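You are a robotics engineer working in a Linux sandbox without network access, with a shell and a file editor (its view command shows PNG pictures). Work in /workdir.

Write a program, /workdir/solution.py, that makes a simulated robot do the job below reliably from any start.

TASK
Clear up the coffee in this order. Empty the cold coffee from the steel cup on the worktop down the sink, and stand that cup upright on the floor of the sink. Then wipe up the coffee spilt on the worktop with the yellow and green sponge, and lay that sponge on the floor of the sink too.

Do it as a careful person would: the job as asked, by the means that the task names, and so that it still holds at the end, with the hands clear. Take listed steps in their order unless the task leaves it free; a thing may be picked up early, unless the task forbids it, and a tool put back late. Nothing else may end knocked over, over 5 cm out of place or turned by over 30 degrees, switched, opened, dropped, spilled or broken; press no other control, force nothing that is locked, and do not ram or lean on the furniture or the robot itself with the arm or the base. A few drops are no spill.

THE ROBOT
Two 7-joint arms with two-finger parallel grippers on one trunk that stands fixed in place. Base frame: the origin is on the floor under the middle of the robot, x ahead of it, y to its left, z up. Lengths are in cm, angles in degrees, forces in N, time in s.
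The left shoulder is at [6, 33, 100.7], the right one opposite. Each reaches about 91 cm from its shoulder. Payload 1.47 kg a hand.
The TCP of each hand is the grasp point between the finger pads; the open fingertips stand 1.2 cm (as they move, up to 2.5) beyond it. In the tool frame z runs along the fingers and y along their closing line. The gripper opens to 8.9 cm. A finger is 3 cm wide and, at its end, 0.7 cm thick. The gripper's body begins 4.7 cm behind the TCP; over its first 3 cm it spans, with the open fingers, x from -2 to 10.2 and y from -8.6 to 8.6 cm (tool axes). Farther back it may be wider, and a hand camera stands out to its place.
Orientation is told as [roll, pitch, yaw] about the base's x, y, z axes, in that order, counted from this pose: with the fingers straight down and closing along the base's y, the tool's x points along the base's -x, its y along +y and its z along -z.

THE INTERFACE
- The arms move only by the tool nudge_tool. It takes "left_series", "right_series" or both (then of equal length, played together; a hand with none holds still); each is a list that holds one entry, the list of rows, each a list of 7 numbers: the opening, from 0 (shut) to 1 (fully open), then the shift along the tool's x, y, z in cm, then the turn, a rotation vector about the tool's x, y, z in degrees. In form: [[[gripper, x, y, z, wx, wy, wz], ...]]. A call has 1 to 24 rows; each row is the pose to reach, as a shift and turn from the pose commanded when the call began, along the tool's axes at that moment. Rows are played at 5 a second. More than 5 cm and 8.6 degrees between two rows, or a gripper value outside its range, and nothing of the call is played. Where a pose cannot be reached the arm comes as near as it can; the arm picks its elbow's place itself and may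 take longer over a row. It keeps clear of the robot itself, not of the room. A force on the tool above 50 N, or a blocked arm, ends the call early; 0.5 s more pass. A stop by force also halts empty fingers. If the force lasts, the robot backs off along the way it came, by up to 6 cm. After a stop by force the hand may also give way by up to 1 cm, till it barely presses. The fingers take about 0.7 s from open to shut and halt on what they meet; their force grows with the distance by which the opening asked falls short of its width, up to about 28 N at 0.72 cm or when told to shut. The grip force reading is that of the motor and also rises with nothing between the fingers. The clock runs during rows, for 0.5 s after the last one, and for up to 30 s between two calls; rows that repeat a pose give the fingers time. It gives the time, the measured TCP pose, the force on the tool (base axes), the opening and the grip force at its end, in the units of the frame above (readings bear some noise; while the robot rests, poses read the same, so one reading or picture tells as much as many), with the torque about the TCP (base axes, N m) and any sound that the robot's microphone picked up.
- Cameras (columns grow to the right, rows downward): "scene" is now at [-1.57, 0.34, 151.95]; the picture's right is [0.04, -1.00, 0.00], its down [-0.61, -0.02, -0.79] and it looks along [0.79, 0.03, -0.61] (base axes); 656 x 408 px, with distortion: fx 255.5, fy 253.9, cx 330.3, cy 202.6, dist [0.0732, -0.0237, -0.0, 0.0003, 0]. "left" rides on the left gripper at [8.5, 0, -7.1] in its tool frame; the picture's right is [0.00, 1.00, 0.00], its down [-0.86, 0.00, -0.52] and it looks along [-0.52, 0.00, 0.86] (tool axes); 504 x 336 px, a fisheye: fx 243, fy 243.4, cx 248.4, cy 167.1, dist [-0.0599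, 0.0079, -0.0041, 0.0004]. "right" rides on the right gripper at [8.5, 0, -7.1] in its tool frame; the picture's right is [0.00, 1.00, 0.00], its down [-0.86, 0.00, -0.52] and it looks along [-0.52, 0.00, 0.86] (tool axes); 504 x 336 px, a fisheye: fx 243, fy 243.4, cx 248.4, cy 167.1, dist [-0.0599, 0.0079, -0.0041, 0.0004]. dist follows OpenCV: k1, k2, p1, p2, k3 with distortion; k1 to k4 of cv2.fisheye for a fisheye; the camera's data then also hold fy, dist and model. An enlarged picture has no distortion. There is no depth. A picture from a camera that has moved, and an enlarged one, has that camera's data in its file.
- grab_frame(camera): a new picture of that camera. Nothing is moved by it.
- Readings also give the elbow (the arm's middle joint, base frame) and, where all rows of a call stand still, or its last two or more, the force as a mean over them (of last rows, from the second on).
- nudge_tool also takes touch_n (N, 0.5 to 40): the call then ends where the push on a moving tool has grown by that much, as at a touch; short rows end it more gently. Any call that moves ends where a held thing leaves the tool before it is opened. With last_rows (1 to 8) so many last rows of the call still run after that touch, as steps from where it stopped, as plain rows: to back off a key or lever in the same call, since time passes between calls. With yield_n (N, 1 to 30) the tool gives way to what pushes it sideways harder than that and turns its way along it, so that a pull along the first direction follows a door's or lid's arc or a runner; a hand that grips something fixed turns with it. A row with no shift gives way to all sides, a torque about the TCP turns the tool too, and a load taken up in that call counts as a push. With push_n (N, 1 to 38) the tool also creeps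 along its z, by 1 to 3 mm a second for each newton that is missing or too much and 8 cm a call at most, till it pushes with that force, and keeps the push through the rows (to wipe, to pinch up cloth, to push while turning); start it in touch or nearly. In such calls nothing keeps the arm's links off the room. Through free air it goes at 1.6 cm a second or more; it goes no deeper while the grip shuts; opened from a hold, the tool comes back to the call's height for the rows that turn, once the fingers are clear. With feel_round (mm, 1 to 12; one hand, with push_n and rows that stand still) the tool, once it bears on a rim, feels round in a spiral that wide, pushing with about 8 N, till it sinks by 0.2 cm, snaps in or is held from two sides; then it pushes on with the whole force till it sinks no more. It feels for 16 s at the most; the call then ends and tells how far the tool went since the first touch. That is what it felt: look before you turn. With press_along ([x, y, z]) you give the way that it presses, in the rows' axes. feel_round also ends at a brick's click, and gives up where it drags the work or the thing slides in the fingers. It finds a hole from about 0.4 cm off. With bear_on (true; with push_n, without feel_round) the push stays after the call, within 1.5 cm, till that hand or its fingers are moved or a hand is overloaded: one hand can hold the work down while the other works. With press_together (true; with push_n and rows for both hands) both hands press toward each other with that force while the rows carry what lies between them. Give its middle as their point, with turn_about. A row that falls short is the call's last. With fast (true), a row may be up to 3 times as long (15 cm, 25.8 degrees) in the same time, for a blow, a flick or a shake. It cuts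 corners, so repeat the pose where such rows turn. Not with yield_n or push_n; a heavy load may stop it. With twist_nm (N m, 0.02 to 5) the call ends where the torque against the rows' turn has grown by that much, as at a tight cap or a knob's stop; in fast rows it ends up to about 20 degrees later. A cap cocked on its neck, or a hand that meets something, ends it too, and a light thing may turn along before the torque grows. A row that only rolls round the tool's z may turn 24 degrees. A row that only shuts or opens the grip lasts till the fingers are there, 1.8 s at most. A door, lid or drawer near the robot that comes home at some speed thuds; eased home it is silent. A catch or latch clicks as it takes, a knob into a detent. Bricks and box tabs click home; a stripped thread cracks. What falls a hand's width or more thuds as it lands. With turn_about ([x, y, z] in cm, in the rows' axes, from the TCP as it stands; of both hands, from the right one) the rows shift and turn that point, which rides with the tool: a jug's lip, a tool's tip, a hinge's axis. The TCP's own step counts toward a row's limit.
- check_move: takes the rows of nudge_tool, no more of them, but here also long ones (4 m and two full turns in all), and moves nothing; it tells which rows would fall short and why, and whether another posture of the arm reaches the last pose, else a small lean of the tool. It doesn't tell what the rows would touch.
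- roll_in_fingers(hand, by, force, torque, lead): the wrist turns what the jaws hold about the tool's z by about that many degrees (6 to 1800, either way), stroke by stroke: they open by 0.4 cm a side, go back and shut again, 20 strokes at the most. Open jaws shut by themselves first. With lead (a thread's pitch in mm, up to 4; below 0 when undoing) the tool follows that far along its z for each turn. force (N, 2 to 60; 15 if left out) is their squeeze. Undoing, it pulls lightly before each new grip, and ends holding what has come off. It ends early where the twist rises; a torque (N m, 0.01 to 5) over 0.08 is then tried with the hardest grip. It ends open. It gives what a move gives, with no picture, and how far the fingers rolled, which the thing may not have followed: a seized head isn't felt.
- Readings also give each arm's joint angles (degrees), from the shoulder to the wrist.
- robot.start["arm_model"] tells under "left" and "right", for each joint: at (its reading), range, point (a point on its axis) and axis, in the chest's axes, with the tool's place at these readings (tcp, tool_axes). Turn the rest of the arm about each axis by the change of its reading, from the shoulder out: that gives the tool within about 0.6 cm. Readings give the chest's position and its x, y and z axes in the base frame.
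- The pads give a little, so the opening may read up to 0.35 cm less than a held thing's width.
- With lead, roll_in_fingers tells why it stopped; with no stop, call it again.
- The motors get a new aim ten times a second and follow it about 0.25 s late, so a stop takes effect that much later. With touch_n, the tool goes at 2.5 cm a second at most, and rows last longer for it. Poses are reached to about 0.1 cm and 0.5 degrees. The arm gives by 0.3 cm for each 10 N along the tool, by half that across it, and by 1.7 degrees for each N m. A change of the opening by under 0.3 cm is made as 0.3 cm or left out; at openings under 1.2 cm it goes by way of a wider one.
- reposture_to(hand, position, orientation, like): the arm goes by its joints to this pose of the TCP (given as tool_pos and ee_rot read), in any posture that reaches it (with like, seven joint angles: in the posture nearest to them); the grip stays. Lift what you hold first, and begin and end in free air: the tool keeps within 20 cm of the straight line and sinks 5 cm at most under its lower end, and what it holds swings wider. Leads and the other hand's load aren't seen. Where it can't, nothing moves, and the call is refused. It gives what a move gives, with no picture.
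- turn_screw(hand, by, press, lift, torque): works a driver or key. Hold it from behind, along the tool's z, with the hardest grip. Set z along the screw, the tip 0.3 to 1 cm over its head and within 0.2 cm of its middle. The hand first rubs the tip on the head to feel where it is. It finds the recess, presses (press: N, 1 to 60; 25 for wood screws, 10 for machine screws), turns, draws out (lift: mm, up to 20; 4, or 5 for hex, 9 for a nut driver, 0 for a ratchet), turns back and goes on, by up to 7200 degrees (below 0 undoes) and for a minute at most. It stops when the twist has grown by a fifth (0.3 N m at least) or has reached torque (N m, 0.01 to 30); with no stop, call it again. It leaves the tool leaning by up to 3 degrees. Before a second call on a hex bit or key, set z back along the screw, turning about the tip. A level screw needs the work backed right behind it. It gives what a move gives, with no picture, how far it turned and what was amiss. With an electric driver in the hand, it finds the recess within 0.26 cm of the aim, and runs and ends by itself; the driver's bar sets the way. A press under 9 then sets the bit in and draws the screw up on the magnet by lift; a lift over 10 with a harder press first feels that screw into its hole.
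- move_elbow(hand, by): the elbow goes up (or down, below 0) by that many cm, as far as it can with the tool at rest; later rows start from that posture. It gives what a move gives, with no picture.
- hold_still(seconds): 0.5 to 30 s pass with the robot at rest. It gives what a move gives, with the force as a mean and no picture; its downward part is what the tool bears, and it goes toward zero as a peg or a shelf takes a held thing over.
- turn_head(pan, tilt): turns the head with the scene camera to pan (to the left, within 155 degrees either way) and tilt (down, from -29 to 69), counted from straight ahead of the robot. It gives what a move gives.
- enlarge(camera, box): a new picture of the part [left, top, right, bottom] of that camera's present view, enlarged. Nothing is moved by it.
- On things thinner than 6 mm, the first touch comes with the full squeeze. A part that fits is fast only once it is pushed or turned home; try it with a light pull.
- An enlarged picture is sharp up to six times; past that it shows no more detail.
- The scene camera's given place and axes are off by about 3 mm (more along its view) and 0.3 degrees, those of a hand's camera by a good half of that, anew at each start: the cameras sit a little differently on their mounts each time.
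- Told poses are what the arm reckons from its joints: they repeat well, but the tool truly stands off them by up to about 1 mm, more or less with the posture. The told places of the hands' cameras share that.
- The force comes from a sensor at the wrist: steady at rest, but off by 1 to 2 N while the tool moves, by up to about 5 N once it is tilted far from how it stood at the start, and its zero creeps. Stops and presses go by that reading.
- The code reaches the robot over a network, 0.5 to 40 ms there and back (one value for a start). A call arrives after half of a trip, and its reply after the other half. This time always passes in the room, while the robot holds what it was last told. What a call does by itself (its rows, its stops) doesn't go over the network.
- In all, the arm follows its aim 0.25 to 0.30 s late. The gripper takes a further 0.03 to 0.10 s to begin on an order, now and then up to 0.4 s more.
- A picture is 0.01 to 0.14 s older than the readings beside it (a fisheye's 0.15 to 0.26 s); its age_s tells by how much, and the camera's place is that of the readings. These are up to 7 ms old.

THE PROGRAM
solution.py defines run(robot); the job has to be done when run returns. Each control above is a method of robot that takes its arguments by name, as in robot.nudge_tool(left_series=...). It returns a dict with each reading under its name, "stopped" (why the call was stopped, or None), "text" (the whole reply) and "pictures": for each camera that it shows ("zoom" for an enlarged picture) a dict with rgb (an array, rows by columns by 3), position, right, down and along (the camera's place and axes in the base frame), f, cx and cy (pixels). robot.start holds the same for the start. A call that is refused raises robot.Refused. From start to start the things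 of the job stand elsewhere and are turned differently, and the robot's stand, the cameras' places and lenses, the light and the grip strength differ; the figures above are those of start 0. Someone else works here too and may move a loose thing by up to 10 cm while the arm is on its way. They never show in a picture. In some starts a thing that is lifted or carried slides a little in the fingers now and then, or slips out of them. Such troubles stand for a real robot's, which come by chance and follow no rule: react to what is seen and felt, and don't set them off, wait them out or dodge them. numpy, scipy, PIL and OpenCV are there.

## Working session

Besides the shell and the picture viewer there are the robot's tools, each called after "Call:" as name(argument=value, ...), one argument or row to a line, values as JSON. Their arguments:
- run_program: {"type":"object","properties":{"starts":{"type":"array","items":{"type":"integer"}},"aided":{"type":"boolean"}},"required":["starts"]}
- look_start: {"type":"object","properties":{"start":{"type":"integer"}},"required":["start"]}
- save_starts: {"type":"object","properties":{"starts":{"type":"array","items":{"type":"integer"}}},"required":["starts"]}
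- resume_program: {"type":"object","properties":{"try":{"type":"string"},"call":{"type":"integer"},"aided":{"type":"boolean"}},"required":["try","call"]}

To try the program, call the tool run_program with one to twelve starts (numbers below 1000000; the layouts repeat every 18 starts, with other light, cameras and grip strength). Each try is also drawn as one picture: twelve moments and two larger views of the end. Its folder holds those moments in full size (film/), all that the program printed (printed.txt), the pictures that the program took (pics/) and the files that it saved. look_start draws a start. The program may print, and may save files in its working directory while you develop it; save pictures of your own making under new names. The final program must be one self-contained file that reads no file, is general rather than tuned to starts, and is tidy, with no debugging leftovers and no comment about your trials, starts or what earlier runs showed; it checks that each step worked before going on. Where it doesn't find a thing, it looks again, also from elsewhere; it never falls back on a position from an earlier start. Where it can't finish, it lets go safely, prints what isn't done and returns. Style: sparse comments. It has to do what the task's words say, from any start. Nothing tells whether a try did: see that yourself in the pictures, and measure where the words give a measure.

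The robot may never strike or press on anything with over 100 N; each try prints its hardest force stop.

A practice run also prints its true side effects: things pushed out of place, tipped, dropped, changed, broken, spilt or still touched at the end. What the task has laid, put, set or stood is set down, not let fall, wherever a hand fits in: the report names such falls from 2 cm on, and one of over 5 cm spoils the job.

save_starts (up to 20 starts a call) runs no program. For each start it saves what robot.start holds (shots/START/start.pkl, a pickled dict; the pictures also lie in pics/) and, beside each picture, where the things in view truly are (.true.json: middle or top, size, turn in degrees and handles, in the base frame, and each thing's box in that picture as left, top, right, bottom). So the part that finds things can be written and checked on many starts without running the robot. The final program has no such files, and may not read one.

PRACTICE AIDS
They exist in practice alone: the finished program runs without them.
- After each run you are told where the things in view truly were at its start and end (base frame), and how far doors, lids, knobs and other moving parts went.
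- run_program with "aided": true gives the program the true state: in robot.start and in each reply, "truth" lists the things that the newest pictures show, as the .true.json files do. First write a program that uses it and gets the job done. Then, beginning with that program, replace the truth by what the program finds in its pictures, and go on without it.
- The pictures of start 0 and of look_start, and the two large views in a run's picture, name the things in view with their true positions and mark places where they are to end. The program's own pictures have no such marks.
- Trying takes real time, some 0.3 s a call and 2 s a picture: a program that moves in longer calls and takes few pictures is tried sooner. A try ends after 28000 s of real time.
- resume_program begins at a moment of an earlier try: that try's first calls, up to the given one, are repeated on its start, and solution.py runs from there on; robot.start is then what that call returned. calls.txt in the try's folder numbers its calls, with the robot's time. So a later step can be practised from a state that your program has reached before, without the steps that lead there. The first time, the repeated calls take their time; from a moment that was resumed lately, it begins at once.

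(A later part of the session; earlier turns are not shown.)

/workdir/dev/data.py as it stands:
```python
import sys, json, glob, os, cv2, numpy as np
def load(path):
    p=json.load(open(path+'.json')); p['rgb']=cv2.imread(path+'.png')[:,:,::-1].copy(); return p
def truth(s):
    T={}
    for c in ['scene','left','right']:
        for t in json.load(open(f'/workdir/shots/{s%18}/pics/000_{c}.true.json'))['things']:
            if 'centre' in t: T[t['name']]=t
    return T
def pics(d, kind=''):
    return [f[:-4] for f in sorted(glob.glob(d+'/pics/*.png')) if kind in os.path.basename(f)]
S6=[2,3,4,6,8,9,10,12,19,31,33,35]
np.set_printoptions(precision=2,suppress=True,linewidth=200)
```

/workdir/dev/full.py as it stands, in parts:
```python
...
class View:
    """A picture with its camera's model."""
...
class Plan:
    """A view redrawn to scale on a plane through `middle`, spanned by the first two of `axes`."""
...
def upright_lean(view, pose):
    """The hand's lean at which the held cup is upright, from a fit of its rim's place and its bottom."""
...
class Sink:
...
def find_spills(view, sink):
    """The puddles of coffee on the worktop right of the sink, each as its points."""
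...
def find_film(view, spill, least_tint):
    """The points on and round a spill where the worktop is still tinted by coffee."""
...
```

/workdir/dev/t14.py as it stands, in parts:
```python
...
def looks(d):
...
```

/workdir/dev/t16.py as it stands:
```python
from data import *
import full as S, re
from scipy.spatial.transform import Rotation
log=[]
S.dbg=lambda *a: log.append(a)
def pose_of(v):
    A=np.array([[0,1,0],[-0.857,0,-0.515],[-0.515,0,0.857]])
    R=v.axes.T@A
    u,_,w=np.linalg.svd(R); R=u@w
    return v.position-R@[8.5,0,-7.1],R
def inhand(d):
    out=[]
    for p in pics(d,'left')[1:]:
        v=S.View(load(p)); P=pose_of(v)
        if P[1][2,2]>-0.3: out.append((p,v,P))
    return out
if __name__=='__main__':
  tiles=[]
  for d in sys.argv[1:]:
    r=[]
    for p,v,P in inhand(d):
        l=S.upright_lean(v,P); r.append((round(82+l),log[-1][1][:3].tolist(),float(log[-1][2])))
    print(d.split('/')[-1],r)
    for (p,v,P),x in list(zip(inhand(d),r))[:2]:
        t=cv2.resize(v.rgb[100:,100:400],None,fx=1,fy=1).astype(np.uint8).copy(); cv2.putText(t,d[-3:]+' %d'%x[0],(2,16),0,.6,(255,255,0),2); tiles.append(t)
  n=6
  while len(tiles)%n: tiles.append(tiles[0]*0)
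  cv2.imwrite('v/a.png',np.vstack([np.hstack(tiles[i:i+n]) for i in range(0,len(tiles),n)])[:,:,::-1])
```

Call:
run_program(
  starts=[143,144,145,146,147,148,149,150,151,152,153,154],
)

```text
start 143: the program ran to its end; ended at 170 s after 76 calls; force stops 0; side effects: none; picture: runs/024_start143/film.png
truly, at the start (base frame, cm): steel cup middle [61.9, -18.8, 91.8], turned -98.0 degrees; kitchen sink middle [61.5, 33.5, 78.5], turned -90.0 degrees; kitchen sink top [57.0, 33.5, 70.2], turned -90.0 degrees; sponge middle [47.7, -47.1, 89.6]; green rag middle [46.0, -10.1, 88.1], its own corners [[39.5, -4.1, 88.1], [42.8, -18.4, 88.1], [52.5, -16.0, 88.1], [49.1, -1.9, 88.1]], 100% lying open; tap spout middle [72.3, 21.8, 113.6], turned to 0.0 degrees (shut -35.0, open 70.0)
truly, at the end (base frame, cm): steel cup middle [56.0, 36.3, 74.0], turned -147.0 degrees; kitchen sink middle [61.5, 33.5, 78.5], turned -90.0 degrees; kitchen sink top [57.0, 33.5, 70.2], turned -90.0 degrees; sponge middle [54.3, 11.8, 71.8]; pink rimmed food box middle [54.0, 74.3, 96.9], turned -90.0 degrees; mint dish cloth middle [55.2, 75.8, 97.9], its own corners [[47.9, 79.2, 101.5], [49.0, 71.0, 93.2], [59.4, 71.7, 101.7], [61.0, 78.9, 101.0]], 71% lying open; steel rice bowl middle [51.5, 85.5, 95.4], turned -90.0 degrees; long spoon middle [69.6, 73.0, 103.6], turned -90.0 degrees
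truly, parts that move: tap spout turns from -35 (shut) to 70 (open) degrees: 0 at the start, 0 to 0 on the way, 0 at the end; tap lever turns from 0 (shut) to 55 (open) degrees: 0 at the start, 0 to 0 on the way, 0 at the end; top kitchen drawer slides from 0 (shut) to 400 (open) mm: 0 at the start, 0 to 0 on the way, 0 at the end; dish soap pump slides from 0 (shut) to 12 (open) mm: -0 at the start, -0 to -0 on the way, -0 at the end; right sink cupboard door turns from 0 (shut) to 100 (open) degrees: 0 at the start, 0 to 0 on the way, 0 at the end; left sink cupboard door turns from 0 (shut) to 100 (open) degrees: 0 at the start, 0 to 0 on the way, 0 at the end
All done.

start 144: the program ran to its end; ended at 197 s after 92 calls; force stops 0; side effects: none; picture: runs/024_start144/film.png
truly, at the start (base frame, cm): steel cup middle [63.5, -22.1, 91.8], turned 107.0 degrees; kitchen sink middle [66.5, 28.5, 78.5], turned -90.0 degrees; kitchen sink top [62.0, 28.5, 70.2], turned -90.0 degrees; sponge middle [57.0, -51.6, 89.6]; green rag middle [51.0, -15.1, 88.1], its own corners [[44.5, -9.1, 88.1], [47.8, -23.4, 88.1], [57.5, -21.1, 88.1], [54.1, -6.9, 88.1]], 100% lying open
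truly, at the end (base frame, cm): steel cup middle [61.5, 31.6, 74.0], turned 75.0 degrees; kitchen sink middle [66.5, 28.5, 78.5], turned -90.0 degrees; kitchen sink top [62.0, 28.5, 70.2], turned -90.0 degrees; sponge middle [59.7, 6.9, 71.8]; pink rimmed food box middle [59.0, 69.3, 96.9], turned -90.0 degrees; mint dish cloth middle [60.2, 70.8, 97.9], its own corners [[52.9, 74.2, 101.5], [54.0, 66.0, 93.2], [64.4, 66.7, 101.7], [66.0, 73.8, 101.0]], 71% lying open; steel rice bowl middle [56.5, 80.5, 95.4], turned -90.0 degrees
truly, parts that move: tap spout turns from -35 (shut) to 70 (open) degrees: 0 at the start, 0 to 0 on the way, 0 at the end; tap lever turns from 0 (shut) to 55 (open) degrees: 0 at the start, 0 to 0 on the way, 0 at the end; top kitchen drawer slides from 0 (shut) to 400 (open) mm: 0 at the start, 0 to 0 on the way, 0 at the end; dish soap pump slides from 0 (shut) to 12 (open) mm: -0 at the start, -0 to -0 on the way, -0 at the end; right sink cupboard door turns from 0 (shut) to 100 (open) degrees: 0 at the start, 0 to 0 on the way, 0 at the end; left sink cupboard door turns from 0 (shut) to 100 (open) degrees: 0 at the start, 0 to 0 on the way, 0 at the end
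Trying again: the cup touched something on the way.
All done.

start 145: the program ran to its end; ended at 165 s after 76 calls; force stops 0; side effects: none; picture: runs/024_start145/film.png
truly, at the start (base frame, cm): steel cup middle [68.8, -14.2, 91.8], turned 113.0 degrees; kitchen sink middle [66.5, 28.5, 78.5], turned -90.0 degrees; kitchen sink top [62.0, 28.5, 70.2], turned -90.0 degrees; sponge middle [59.4, -52.5, 89.6]; green rag middle [51.0, -15.1, 88.1], its own corners [[44.5, -9.1, 88.1], [47.8, -23.4, 88.1], [57.5, -21.1, 88.1], [54.1, -6.9, 88.1]], 100% lying open; tap spout middle [77.3, 16.8, 113.6], turned to 0.0 degrees (shut -35.0, open 70.0)
truly, at the end (base frame, cm): steel cup middle [61.8, 32.0, 74.0], turned 71.0 degrees; kitchen sink middle [66.5, 28.5, 78.5], turned -90.0 degrees; kitchen sink top [62.0, 28.5, 70.2], turned -90.0 degrees; sponge middle [60.1, 7.7, 71.8]; pink rimmed food box middle [59.0, 69.3, 96.9], turned -90.0 degrees; mint dish cloth middle [60.2, 70.8, 97.9], its own corners [[52.9, 74.2, 101.5], [54.0, 66.0, 93.2], [64.4, 66.7, 101.7], [66.0, 73.8, 101.0]], 71% lying open; steel rice bowl middle [56.5, 80.5, 95.4], turned -90.0 degrees
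truly, parts that move: tap spout turns from -35 (shut) to 70 (open) degrees: 0 at the start, 0 to 0 on the way, 0 at the end; tap lever turns from 0 (shut) to 55 (open) degrees: 0 at the start, 0 to 0 on the way, 0 at the end; top kitchen drawer slides from 0 (shut) to 400 (open) mm: 0 at the start, 0 to 0 on the way, 0 at the end; dish soap pump slides from 0 (shut) to 12 (open) mm: -0 at the start, -0 to -0 on the way, -0 at the end; right sink cupboard door turns from 0 (shut) to 100 (open) degrees: 0 at the start, 0 to 0 on the way, 0 at the end; left sink cupboard door turns from 0 (shut) to 100 (open) degrees: 0 at the start, 0 to 0 on the way, 0 at the end
All done.

start 146: the program ran to its end; ended at 198 s after 93 calls; force stops 0; side effects: none; picture: runs/024_start146/film.png
truly, at the start (base frame, cm): steel cup middle [87.1, -11.9, 91.8], turned 139.0 degrees; kitchen sink middle [66.5, 23.5, 78.5], turned -90.0 degrees; kitchen sink top [62.0, 23.5, 70.2], turned -90.0 degrees; sponge middle [64.7, -50.6, 89.6]; green rag middle [51.0, -20.1, 88.1], its own corners [[44.5, -14.1, 88.1], [47.8, -28.4, 88.1], [57.5, -26.0, 88.1], [54.1, -11.9, 88.1]], 100% lying open
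truly, at the end (base frame, cm): steel cup middle [62.7, 26.2, 74.0], turned 90.0 degrees; kitchen sink middle [66.5, 23.5, 78.5], turned -90.0 degrees; kitchen sink top [62.0, 23.5, 70.2], turned -90.0 degrees; sponge middle [60.1, 1.8, 71.8]; pink rimmed food box middle [59.0, 64.3, 96.9], turned -90.0 degrees; mint dish cloth middle [60.2, 65.8, 97.9], its own corners [[52.9, 69.2, 101.5], [54.0, 61.0, 93.2], [64.4, 61.7, 101.7], [66.0, 68.9, 101.0]], 71% lying open; steel rice bowl middle [56.5, 75.5, 95.4], turned -90.0 degrees; drinking flask cap middle [69.5, 72.8, 109.4], turned -90.0 degrees; steel cup middle [55.0, 86.5, 96.5], turned -90.0 degrees
truly, parts that move: tap lever turns from 0 (shut) to 55 (open) degrees: 0 at the start, 0 to 0 on the way, 0 at the end; tap spout turns from -35 (shut) to 70 (open) degrees: 0 at the start, 0 to 0 on the way, 0 at the end; top kitchen drawer slides from 0 (shut) to 400 (open) mm: 0 at the start, 0 to 0 on the way, 0 at the end; dish soap pump slides from 0 (shut) to 12 (open) mm: -0 at the start, -0 to -0 on the way, -0 at the end; right sink cupboard door turns from 0 (shut) to 100 (open) degrees: 0 at the start, 0 to 0 on the way, 0 at the end; left sink cupboard door turns from 0 (shut) to 100 (open) degrees: 0 at the start, 0 to 0 on the way, 0 at the end
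All done.

start 147: the program ran to its end; ended at 190 s after 92 calls; force stops 0; side effects: none; picture: runs/024_start147/film.png
truly, at the start (base frame, cm): steel cup middle [71.1, -19.0, 91.8], turned 40.0 degrees; kitchen sink middle [71.5, 28.5, 78.5], turned -90.0 degrees; kitchen sink top [67.0, 28.5, 70.2], turned -90.0 degrees; sponge middle [66.9, -53.3, 89.6]
truly, at the end (base frame, cm): steel cup middle [66.3, 31.1, 74.0], turned -2.0 degrees; kitchen sink middle [71.5, 28.5, 78.5], turned -90.0 degrees; kitchen sink top [67.0, 28.5, 70.2], turned -90.0 degrees; sponge middle [65.8, 6.5, 71.8]; pink rimmed food box middle [64.0, 69.3, 96.9], turned -90.0 degrees; mint dish cloth middle [65.2, 70.8, 97.9], its own corners [[57.9, 74.2, 101.5], [59.0, 66.0, 93.2], [69.4, 66.7, 101.7], [71.0, 73.8, 101.0]], 71% lying open
truly, parts that move: tap lever turns from 0 (shut) to 55 (open) degrees: 0 at the start, 0 to 0 on the way, 0 at the end; tap spout turns from -35 (shut) to 70 (open) degrees: 0 at the start, 0 to 0 on the way, 0 at the end; top kitchen drawer slides from 0 (shut) to 400 (open) mm: 0 at the start, 0 to 0 on the way, 0 at the end; dish soap pump slides from 0 (shut) to 12 (open) mm: -0 at the start, -0 to -0 on the way, -0 at the end; right sink cupboard door turns from 0 (shut) to 100 (open) degrees: 0 at the start, 0 to 0 on the way, 0 at the end; left sink cupboard door turns from 0 (shut) to 100 (open) degrees: 0 at the start, 0 to 0 on the way, 0 at the end
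All done.

start 148: the program ran to its end; ended at 165 s after 76 calls; force stops 0; side effects: none; picture: runs/024_start148/film.png
truly, at the start (base frame, cm): steel cup middle [63.8, -8.2, 91.8], turned 136.0 degrees; kitchen sink middle [66.5, 33.5, 78.5], turned -90.0 degrees; kitchen sink top [62.0, 33.5, 70.2], turned -90.0 degrees; sponge middle [67.4, -50.6, 89.6]; green rag middle [51.0, -10.1, 88.1], its own corners [[44.5, -4.1, 88.1], [47.8, -18.4, 88.1], [57.5, -16.1, 88.1], [54.1, -1.9, 88.1]], 100% lying open; tap spout middle [77.3, 21.8, 113.6], turned to 0.0 degrees (shut -35.0, open 70.0)
truly, at the end (base frame, cm): steel cup middle [61.6, 37.3, 74.0], turned 90.0 degrees; kitchen sink middle [66.5, 33.5, 78.5], turned -90.0 degrees; kitchen sink top [62.0, 33.5, 70.2], turned -90.0 degrees; sponge middle [60.7, 12.5, 71.8]; pink rimmed food box middle [59.0, 74.3, 96.9], turned -90.0 degrees; mint dish cloth middle [60.2, 75.8, 97.9], its own corners [[52.9, 79.2, 101.5], [54.0, 71.0, 93.2], [64.4, 71.7, 101.7], [66.0, 78.8, 101.0]], 71% lying open
truly, parts that move: tap spout turns from -35 (shut) to 70 (open) degrees: 0 at the start, 0 to 0 on the way, 0 at the end; tap lever turns from 0 (shut) to 55 (open) degrees: 0 at the start, 0 to 0 on the way, 0 at the end; top kitchen drawer slides from 0 (shut) to 400 (open) mm: 0 at the start, 0 to 0 on the way, 0 at the end; dish soap pump slides from 0 (shut) to 12 (open) mm: -0 at the start, -0 to -0 on the way, -0 at the end; right sink cupboard door turns from 0 (shut) to 100 (open) degrees: 0 at the start, 0 to 0 on the way, 0 at the end; left sink cupboard door turns from 0 (shut) to 100 (open) degrees: 0 at the start, 0 to 0 on the way, 0 at the end
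All done.

start 149: the program ran to its end; ended at 188 s after 92 calls; force stops 0; side effects: none; picture: runs/024_start149/film.png
truly, at the start (base frame, cm): steel cup middle [67.8, -26.7, 91.8], turned 179.0 degrees; kitchen sink middle [66.5, 28.5, 78.5], turned -90.0 degrees; kitchen sink top [62.0, 28.5, 70.2], turned -90.0 degrees; sponge middle [71.3, -43.9, 89.6]; tap spout middle [77.3, 16.8, 113.6], turned to 0.0 degrees (shut -35.0, open 70.0); green rag middle [51.0, -15.1, 88.1], its own corners [[44.5, -9.1, 88.1], [47.8, -23.4, 88.1], [57.5, -21.1, 88.1], [54.1, -6.9, 88.1]], 100% lying open
truly, at the end (base frame, cm): steel cup middle [61.5, 31.5, 74.0], turned 150.0 degrees; kitchen sink middle [66.5, 28.5, 78.5], turned -90.0 degrees; kitchen sink top [62.0, 28.5, 70.2], turned -90.0 degrees; sponge middle [59.8, 7.1, 71.8]; pink rimmed food box middle [59.0, 69.3, 96.9], turned -90.0 degrees; mint dish cloth middle [60.2, 70.8, 97.9], its own corners [[52.9, 74.2, 101.5], [54.0, 66.0, 93.2], [64.4, 66.7, 101.7], [66.0, 73.8, 101.0]], 71% lying open; steel rice bowl middle [56.5, 80.5, 95.4], turned -90.0 degrees
truly, parts that move: tap spout turns from -35 (shut) to 70 (open) degrees: 0 at the start, 0 to 0 on the way, 0 at the end; tap lever turns from 0 (shut) to 55 (open) degrees: 0 at the start, 0 to 0 on the way, 0 at the end; top kitchen drawer slides from 0 (shut) to 400 (open) mm: 0 at the start, 0 to 0 on the way, 0 at the end; dish soap pump slides from 0 (shut) to 12 (open) mm: -0 at the start, -0 to -0 on the way, -0 at the end; right sink cupboard door turns from 0 (shut) to 100 (open) degrees: 0 at the start, 0 to 0 on the way, 0 at the end; left sink cupboard door turns from 0 (shut) to 100 (open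) degrees: 0 at the start, 0 to 0 on the way, 0 at the end
All done.

start 150: the program ran to its end; ended at 165 s after 75 calls; force stops 0; side effects: none; picture: runs/024_start150/film.png
truly, at the start (base frame, cm): steel cup middle [64.8, -8.5, 91.8], turned 0.0 degrees; kitchen sink middle [66.5, 28.5, 78.5], turned -90.0 degrees; kitchen sink top [62.0, 28.5, 70.2], turned -90.0 degrees; sponge middle [68.1, -37.1, 89.6]; green rag middle [51.0, -15.1, 88.1], its own corners [[44.5, -9.1, 88.1], [47.8, -23.4, 88.1], [57.5, -21.1, 88.1], [54.1, -6.9, 88.1]], 100% lying open; tap spout middle [77.3, 16.8, 113.6], turned to 0.0 degrees (shut -35.0, open 70.0)
truly, at the end (base frame, cm): steel cup middle [61.4, 32.1, 74.0], turned -46.0 degrees; kitchen sink middle [66.5, 28.5, 78.5], turned -90.0 degrees; kitchen sink top [62.0, 28.5, 70.2], turned -90.0 degrees; sponge middle [59.2, 7.5, 71.8]; pink rimmed food box middle [59.0, 69.3, 96.9], turned -90.0 degrees; mint dish cloth middle [60.2, 70.8, 97.9], its own corners [[52.9, 74.2, 101.5], [54.0, 66.0, 93.2], [64.4, 66.7, 101.7], [66.0, 73.8, 101.0]], 71% lying open; steel rice bowl middle [56.5, 80.5, 95.4], turned -90.0 degrees
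truly, parts that move: tap spout turns from -35 (shut) to 70 (open) degrees: 0 at the start, 0 to 0 on the way, 0 at the end; tap lever turns from 0 (shut) to 55 (open) degrees: 0 at the start, 0 to 0 on the way, 0 at the end; dish soap pump slides from 0 (shut) to 12 (open) mm: -0 at the start, -0 to -0 on the way, -0 at the end; right sink cupboard door turns from 0 (shut) to 100 (open) degrees: 0 at the start, 0 to 0 on the way, 0 at the end; left sink cupboard door turns from 0 (shut) to 100 (open) degrees: 0 at the start, 0 to 0 on the way, 0 at the end; top kitchen drawer slides from 0 (shut) to 400 (open) mm: 0 at the start, 0 to 0 on the way, 0 at the end
All done.

start 151: the program ran to its end; ended at 198 s after 94 calls; force stops 0; side effects: none; picture: runs/024_start151/film.png
truly, at the start (base frame, cm): steel cup middle [69.0, -26.8, 91.8], turned -155.0 degrees; kitchen sink middle [66.5, 23.5, 78.5], turned -90.0 degrees; kitchen sink top [62.0, 23.5, 70.2], turned -90.0 degrees; sponge middle [63.1, -52.3, 89.6]; tap spout middle [77.3, 11.8, 113.6], turned to 0.0 degrees (shut -35.0, open 70.0)
truly, at the end (base frame, cm): steel cup middle [61.8, 26.3, 74.0], turned 170.0 degrees; kitchen sink middle [66.5, 23.5, 78.5], turned -90.0 degrees; kitchen sink top [62.0, 23.5, 70.2], turned -90.0 degrees; sponge middle [59.8, 1.3, 71.8]; pink rimmed food box middle [59.0, 64.3, 96.9], turned -90.0 degrees; mint dish cloth middle [60.2, 65.8, 97.9], its own corners [[52.9, 69.2, 101.5], [54.0, 61.0, 93.2], [64.4, 61.7, 101.7], [66.0, 68.8, 101.0]], 71% lying open; steel rice bowl middle [56.5, 75.5, 95.4], turned -90.0 degrees; steel cup middle [55.0, 86.5, 96.5], turned -90.0 degrees
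truly, parts that move: tap spout turns from -35 (shut) to 70 (open) degrees: 0 at the start, 0 to 0 on the way, 0 at the end; tap lever turns from 0 (shut) to 55 (open) degrees: 0 at the start, 0 to 0 on the way, 0 at the end; top kitchen drawer slides from 0 (shut) to 400 (open) mm: 0 at the start, 0 to 0 on the way, 0 at the end; dish soap pump slides from 0 (shut) to 12 (open) mm: -0 at the start, -0 to -0 on the way, -0 at the end; right sink cupboard door turns from 0 (shut) to 100 (open) degrees: 0 at the start, 0 to 0 on the way, 0 at the end; left sink cupboard door turns from 0 (shut) to 100 (open) degrees: 0 at the start, 0 to 0 on the way, 0 at the end
All done.

start 152: the program ran to its end; ended at 192 s after 92 calls; force stops 0; side effects: none; picture: runs/024_start152/film.png
truly, at the start (base frame, cm): steel cup middle [68.6, -33.3, 91.8], turned 26.0 degrees; kitchen sink middle [66.5, 23.5, 78.5], turned -90.0 degrees; kitchen sink top [62.0, 23.5, 70.2], turned -90.0 degrees; sponge middle [57.8, -57.3, 89.6]; tap spout middle [77.3, 11.8, 113.6], turned to 0.0 degrees (shut -35.0, open 70.0)
truly, at the end (base frame, cm): steel cup middle [61.8, 26.6, 74.0], turned -2.0 degrees; kitchen sink middle [66.5, 23.5, 78.5], turned -90.0 degrees; kitchen sink top [62.0, 23.5, 70.2], turned -90.0 degrees; sponge middle [60.1, 1.8, 71.8]; pink rimmed food box middle [59.0, 64.3, 96.9], turned -90.0 degrees; mint dish cloth middle [60.2, 65.8, 97.9], its own corners [[52.9, 69.2, 101.5], [54.0, 61.0, 93.2], [64.4, 61.7, 101.7], [66.0, 68.8, 101.0]], 71% lying open; steel rice bowl middle [56.5, 75.5, 95.4], turned -90.0 degrees; drinking flask cap middle [69.5, 72.8, 109.4], turned -90.0 degrees; steel cup middle [55.0, 86.5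, 96.5], turned -90.0 degrees
truly, parts that move: tap spout turns from -35 (shut) to 70 (open) degrees: 0 at the start, 0 to 0 on the way, 0 at the end; tap lever turns from 0 (shut) to 55 (open) degrees: 0 at the start, 0 to 0 on the way, 0 at the end; top kitchen drawer slides from 0 (shut) to 400 (open) mm: 0 at the start, 0 to 0 on the way, 0 at the end; dish soap pump slides from 0 (shut) to 12 (open) mm: -0 at the start, -0 to -0 on the way, -0 at the end; right sink cupboard door turns from 0 (shut) to 100 (open) degrees: 0 at the start, 0 to 0 on the way, 0 at the end; left sink cupboard door turns from 0 (shut) to 100 (open) degrees: 0 at the start, 0 to 0 on the way, 0 at the end
All done.

start 153: the program ran to its end; ended at 175 s after 79 calls; force stops 0; side effects: none; picture: runs/024_start153/film.png
truly, at the start (base frame, cm): steel cup middle [65.6, -14.7, 91.8], turned 12.0 degrees; kitchen sink middle [66.5, 23.5, 78.5], turned -90.0 degrees; kitchen sink top [62.0, 23.5, 70.2], turned -90.0 degrees; sponge middle [65.5, -52.1, 89.6]; green rag middle [51.0, -20.1, 88.1], its own corners [[44.5, -14.1, 88.1], [47.8, -28.4, 88.1], [57.5, -26.1, 88.1], [54.1, -11.9, 88.1]], 100% lying open
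truly, at the end (base frame, cm): steel cup middle [61.7, 26.7, 74.0], turned -13.0 degrees; kitchen sink middle [66.5, 23.5, 78.5], turned -90.0 degrees; kitchen sink top [62.0, 23.5, 70.2], turned -90.0 degrees; sponge middle [60.1, 2.1, 71.8]; pink rimmed food box middle [59.0, 64.3, 96.9], turned -90.0 degrees; mint dish cloth middle [60.2, 65.8, 97.9], its own corners [[52.9, 69.2, 101.5], [54.0, 61.0, 93.2], [64.4, 61.7, 101.7], [66.0, 68.8, 101.0]], 71% lying open; steel rice bowl middle [56.5, 75.5, 95.4], turned -90.0 degrees; steel cup middle [55.0, 86.5, 96.5], turned -90.0 degrees
truly, parts that move: tap spout turns from -35 (shut) to 70 (open) degrees: 0 at the start, 0 to 0 on the way, 0 at the end; tap lever turns from 0 (shut) to 55 (open) degrees: 0 at the start, 0 to 0 on the way, 0 at the end; dish soap pump slides from 0 (shut) to 12 (open) mm: -0 at the start, -0 to -0 on the way, -0 at the end; right sink cupboard door turns from 0 (shut) to 100 (open) degrees: 0 at the start, 0 to 0 on the way, 0 at the end; left sink cupboard door turns from 0 (shut) to 100 (open) degrees: 0 at the start, 0 to 0 on the way, 0 at the end; top kitchen drawer slides from 0 (shut) to 400 (open) mm: 0 at the start, 0 to 0 on the way, 0 at the end
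All done.

start 154: the program ran to its end; ended at 180 s after 80 calls; force stops 0; side effects: none; picture: runs/024_start154/film.png
truly, at the start (base frame, cm): steel cup middle [64.7, -21.6, 91.8], turned 79.0 degrees; kitchen sink middle [61.5, 28.5, 78.5], turned -90.0 degrees; kitchen sink top [57.0, 28.5, 70.2], turned -90.0 degrees; sponge middle [46.4, -44.7, 89.6]; tap spout middle [72.3, 16.8, 113.6], turned to 0.0 degrees (shut -35.0, open 70.0); green rag middle [46.0, -15.1, 88.1], its own corners [[39.5, -9.1, 88.1], [42.8, -23.4, 88.1], [52.5, -21.1, 88.1], [49.1, -6.9, 88.1]], 100% lying open
truly, at the end (base frame, cm): steel cup middle [56.9, 31.3, 74.0], turned 32.0 degrees; kitchen sink middle [61.5, 28.5, 78.5], turned -90.0 degrees; kitchen sink top [57.0, 28.5, 70.2], turned -90.0 degrees; sponge middle [55.3, 7.0, 71.8]; pink rimmed food box middle [54.0, 69.3, 96.9], turned -90.0 degrees; mint dish cloth middle [55.2, 70.8, 97.9], its own corners [[47.9, 74.2, 101.5], [49.0, 66.0, 93.2], [59.4, 66.7, 101.7], [61.0, 73.8, 101.0]], 71% lying open; steel rice bowl middle [51.5, 80.5, 95.4], turned -90.0 degrees; drinking flask cap middle [64.5, 77.8, 109.4], turned -90.0 degrees; long spoon middle [69.6, 68.0, 103.6], turned -90.0 degrees; empty drinking flask middle [64.5, 77.6, 101.6], turned -90.0 degrees; long spoon middle [71.0, 68.0, 103.6], turned -90.0 degrees
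truly, parts that move: tap spout turns from -35 (shut) to 70 (open) degrees: 0 at the start, 0 to 0 on the way, 0 at the end; tap lever turns from 0 (shut) to 55 (open) degrees: 0 at the start, 0 to 0 on the way, 0 at the end; top kitchen drawer slides from 0 (shut) to 400 (open) mm: 0 at the start, 0 to 0 on the way, 0 at the end; dish soap pump slides from 0 (shut) to 12 (open) mm: -0 at the start, -0 to -0 on the way, -0 at the end; right sink cupboard door turns from 0 (shut) to 100 (open) degrees: 0 at the start, 0 to 0 on the way, 0 at the end; left sink cupboard door turns from 0 (shut) to 100 (open) degrees: 0 at the start, 0 to 0 on the way, 0 at the end
All done.
```

```bash
cd /workdir/dev; cat > t18.py <<'E'
from t14 import *
from t16 import inhand
S.dbg=lambda *a:None
rows=[]
for d in sys.argv[1:]:
    st=int(d.split('start')[-1]); sk=np.array(truth(st)['kitchen sink']['centre'])
    sink=S.Sink(sk,0)
    zs=[S.View(load(p)) for p in pics(d,'zoom')]
    first=zs[0]; spill=None
    for z in zs:
        sp=S.find_spills(z,sink)
        if sp: first,spill=z,np.vstack(sp)
        if sp and z is not zs[0]: break
    mid=(spill.min(0)+spill.max(0))/2
    a=S.Plan(first,mid,11,0.12).rgb[::-1,::-1]; b=S.Plan(zs[-1],mid,11,0.12).rgb[::-1,::-1]
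    p,v,rim=looks(d)[-1]
    c=cv2.resize(S.Plan(v,rim-7*S.Z,6,0.06).rgb,a.shape[:2])
    e=cv2.resize(load(pics(d,'right')[-1])['rgb'][:,84:420],a.shape[:2])
    t=np.hstack([a,b,c,e]).astype(np.uint8).copy(); cv2.putText(t,str(st),(3,18),0,.65,(255,0,0),2)
    tips=[round(np.degrees(np.arccos(-P[1][2,2]))+S.upright_lean(v,P)) for _,v,P in inhand(d)]
    print(st,'tipped',tips,'film cells',len(S.find_film(zs[-1],spill,0.02)))
    rows.append(t)
n=(len(rows)+1)//2
while len(rows)<2*n: rows.append(rows[0]*0)
cv2.imwrite('v/a.png',np.hstack([np.vstack(rows[:n]),np.vstack(rows[n:])])[:,:,::-1])
E
python3 t18.py ../runs/024_*
```

```text
143 tipped [112] film cells 0
144 tipped [112] film cells 0
145 tipped [113] film cells 0
146 tipped [114] film cells 0
147 tipped [113] film cells 0
148 tipped [115] film cells 0
149 tipped [113] film cells 0
150 tipped [115] film cells 0
151 tipped [115] film cells 0
152 tipped [112] film cells 0
153 tipped [100, 120] film cells 0
154 tipped [98, 118] film cells 0
```

View /workdir/dev/v/a.png

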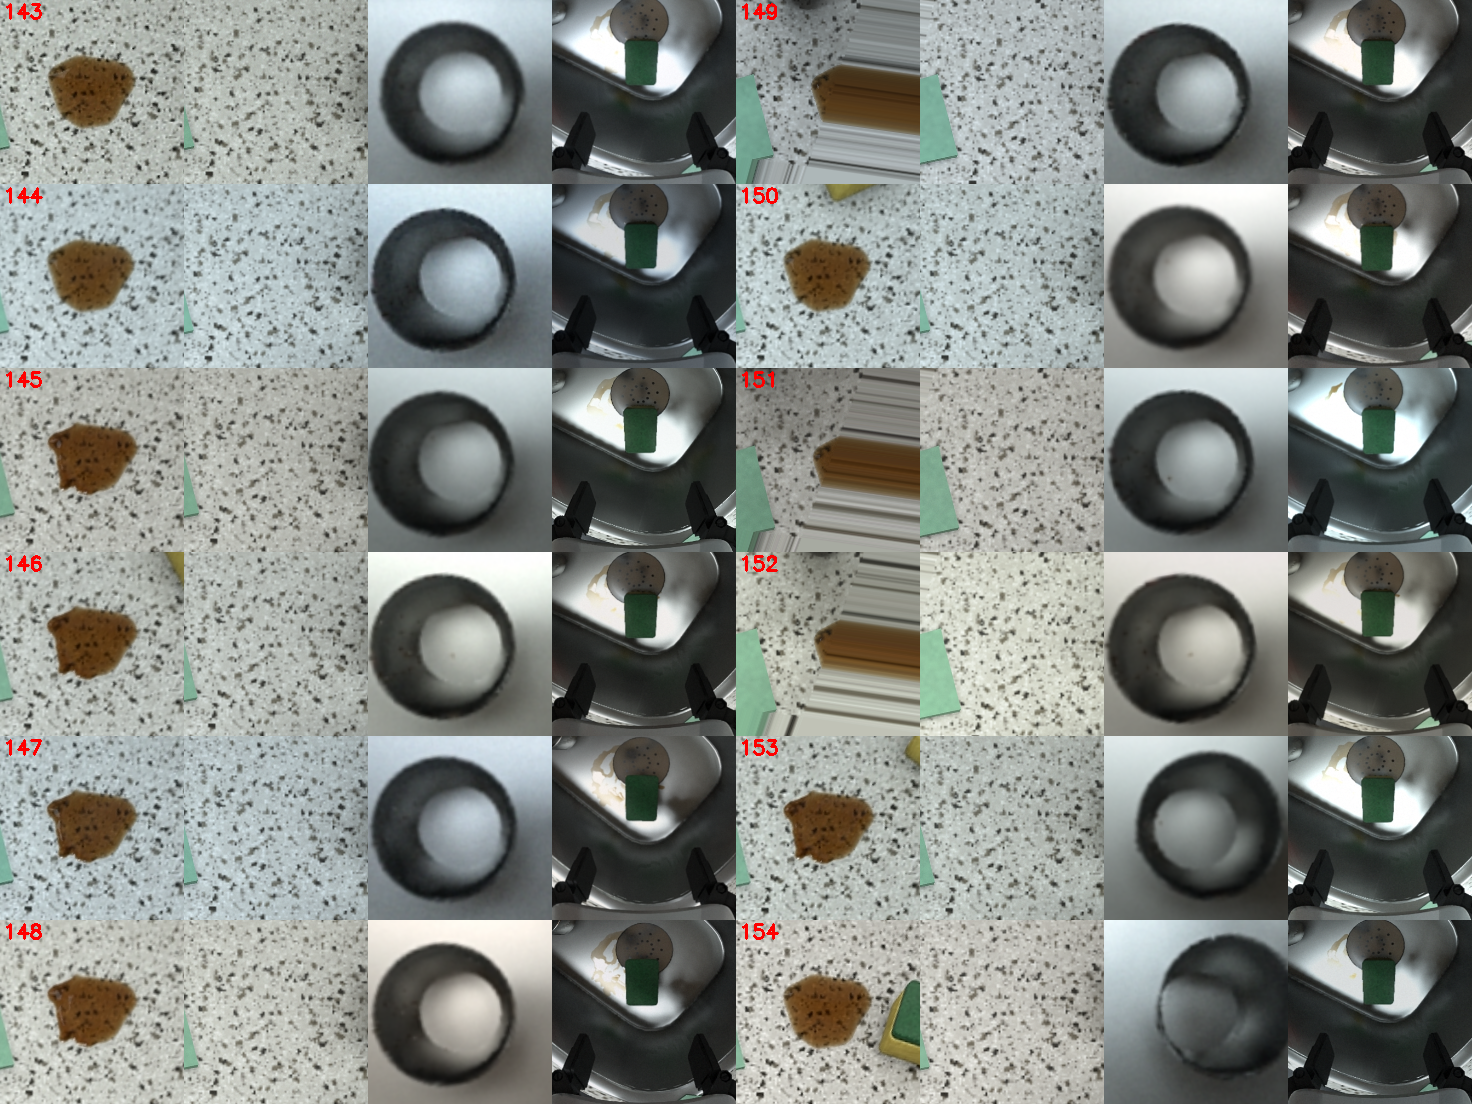

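View /workdir/runs/024_start144/film.png

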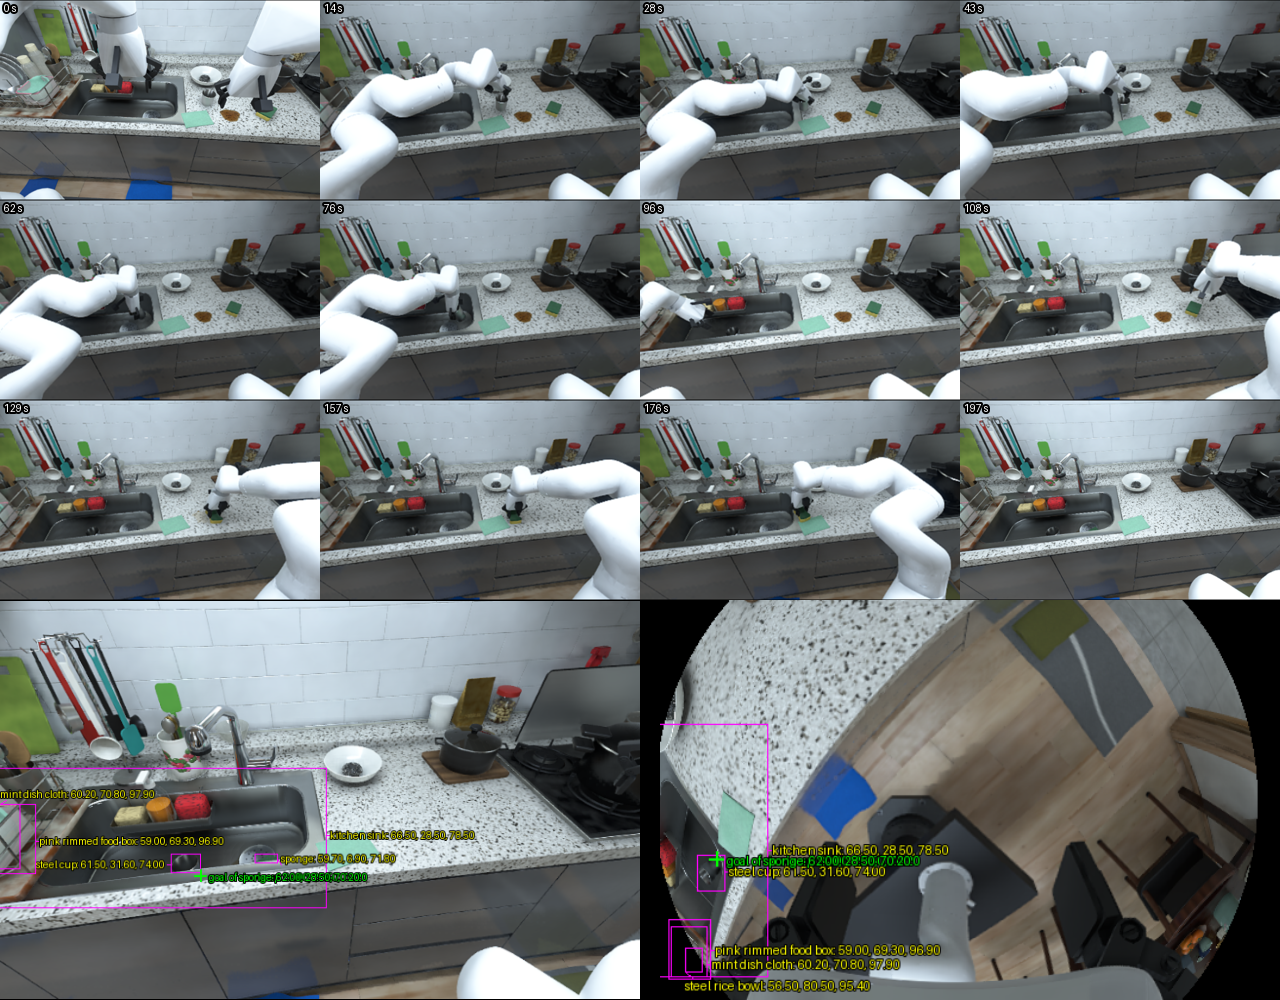

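```bash
cd /workdir; python3 -c "
import json
for t in json.load(open('/workdir/shots/0/pics/000_scene.true.json'))['things']:
    if 'sink' in t['name']: print(t)"; grep -nE "open\(|pickle|json|truth|DBG|dbg|imwrite|start [0-9]" solution.py; grep -n "#" solution.py; python3 -m pyflakes solution.py 2>&1 | head; sed -n 1,32p solution.py
```

```text
{'name': 'kitchen sink', 'centre': [66.5, 28.5, 78.5], 'size': [68.0, 33.0, 19.0], 'yaw': -90.0, 'tilt': 0, 'foot_top_z': [69.0, 88.0], 'box': [119, 184, 370, 274]}
{'name': 'kitchen sink', 'top': [62.0, 28.5, 70.2], 'size': [54.0, 20.0], 'yaw': -90.0}
10:WORKTOP, SINK_FLOOR = 88.0, 70.2     # heights
11:BASIN = (-16.3, 16.3, -33.9, 33.9)   # front, back, right and left edge, from the basin's middle
14:CADDY = (6.3, -4.0)                  # its front and right edge; it hangs on the basin's back wall
17:GRASP = {"cup": 5.5, "sponge": 3.1}  # height of the TCP over what they rest on
18:BESIDE_SINK = -42.0                  # where a cup stands clear of the flange, from the basin's middle
19:BASIN_SIDE = -38.0                   # and where it still has firm ground under its whole foot
20:CUP_LEAN = 30                        # lean of the hand that carries the cup
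22:        ((-1.5, 9, 92), (-2, 13.5, 102)))   # two stages of x in the basin, height over the worktop and backward lean
23:HOVER, NEAR = 11.5, 4.8              # heights over a grasp from which the hand looks
24:LEEWAY = ((2.5, 2.5, 1, 15), (1, 1, 1, 8), (0.8, 0.8, 1, 10))   # misaim borne at each of the three looks
28:GRIPPER = np.array([(0, 8.6, -6.5), (0, -8.6, -6.5), (10.7, 0, -7)])   # its outermost points, in the tool's axes
85:            self.usable[int(0.9 * len(rows)):] = 0   # the gripper's body
209:        # Where the bottom is seen in line with the rim, the rim's edge must not count twice.
658:        ahead = turn(Z, heading) @ X   # brings the rim to the middle of the leaning fingers
763:            if tipped < 103:   # it has turned in the fingers
846:            # Taken at a slant from afar: it is laid nearer and taken again from straight above.
python3.13: No module named pyflakes
"""Empty the steel cup down the sink and stand it there, wipe up the spill, lay the sponge in the sink.

Lengths are in cm and angles in degrees, in the base frame unless said otherwise.
"""
import cv2
import numpy as np
from scipy import ndimage
from scipy.spatial.transform import Rotation, Slerp

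WORKTOP, SINK_FLOOR = 88.0, 70.2     # heights
BASIN = (-16.3, 16.3, -33.9, 33.9)   # front, back, right and left edge, from the basin's middle
CORNER = 7.0
FLANGE = (-19.6, 24.0, -38.4, 38.4)
CADDY = (6.3, -4.0)                  # its front and right edge; it hangs on the basin's back wall
CUP_RADIUS, CUP_HEIGHT, CUP_FOOT = 3.55, 7.5, 2.6
SPONGE = (9.0, 6.0, 3.2)
GRASP = {"cup": 5.5, "sponge": 3.1}  # height of the TCP over what they rest on
BESIDE_SINK = -42.0                  # where a cup stands clear of the flange, from the basin's middle
BASIN_SIDE = -38.0                   # and where it still has firm ground under its whole foot
CUP_LEAN = 30                        # lean of the hand that carries the cup
POUR = (((-5.5, -1, 25), (-3.5, -2, 45), (-2.5, -1.5, 60), (-1.5, 1, 75), (-1, 3, 82)),
        ((-1.5, 9, 92), (-2, 13.5, 102)))   # two stages of x in the basin, height over the worktop and backward lean
HOVER, NEAR = 11.5, 4.8              # heights over a grasp from which the hand looks
LEEWAY = ((2.5, 2.5, 1, 15), (1, 1, 1, 8), (0.8, 0.8, 1, 10))   # misaim borne at each of the three looks

X, Y, Z = np.eye(3)
REST = np.diag([-1.0, 1.0, -1.0])
GRIPPER = np.array([(0, 8.6, -6.5), (0, -8.6, -6.5), (10.7, 0, -7)])   # its outermost points, in the tool's axes


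class Failed(Exception):
    pass
```

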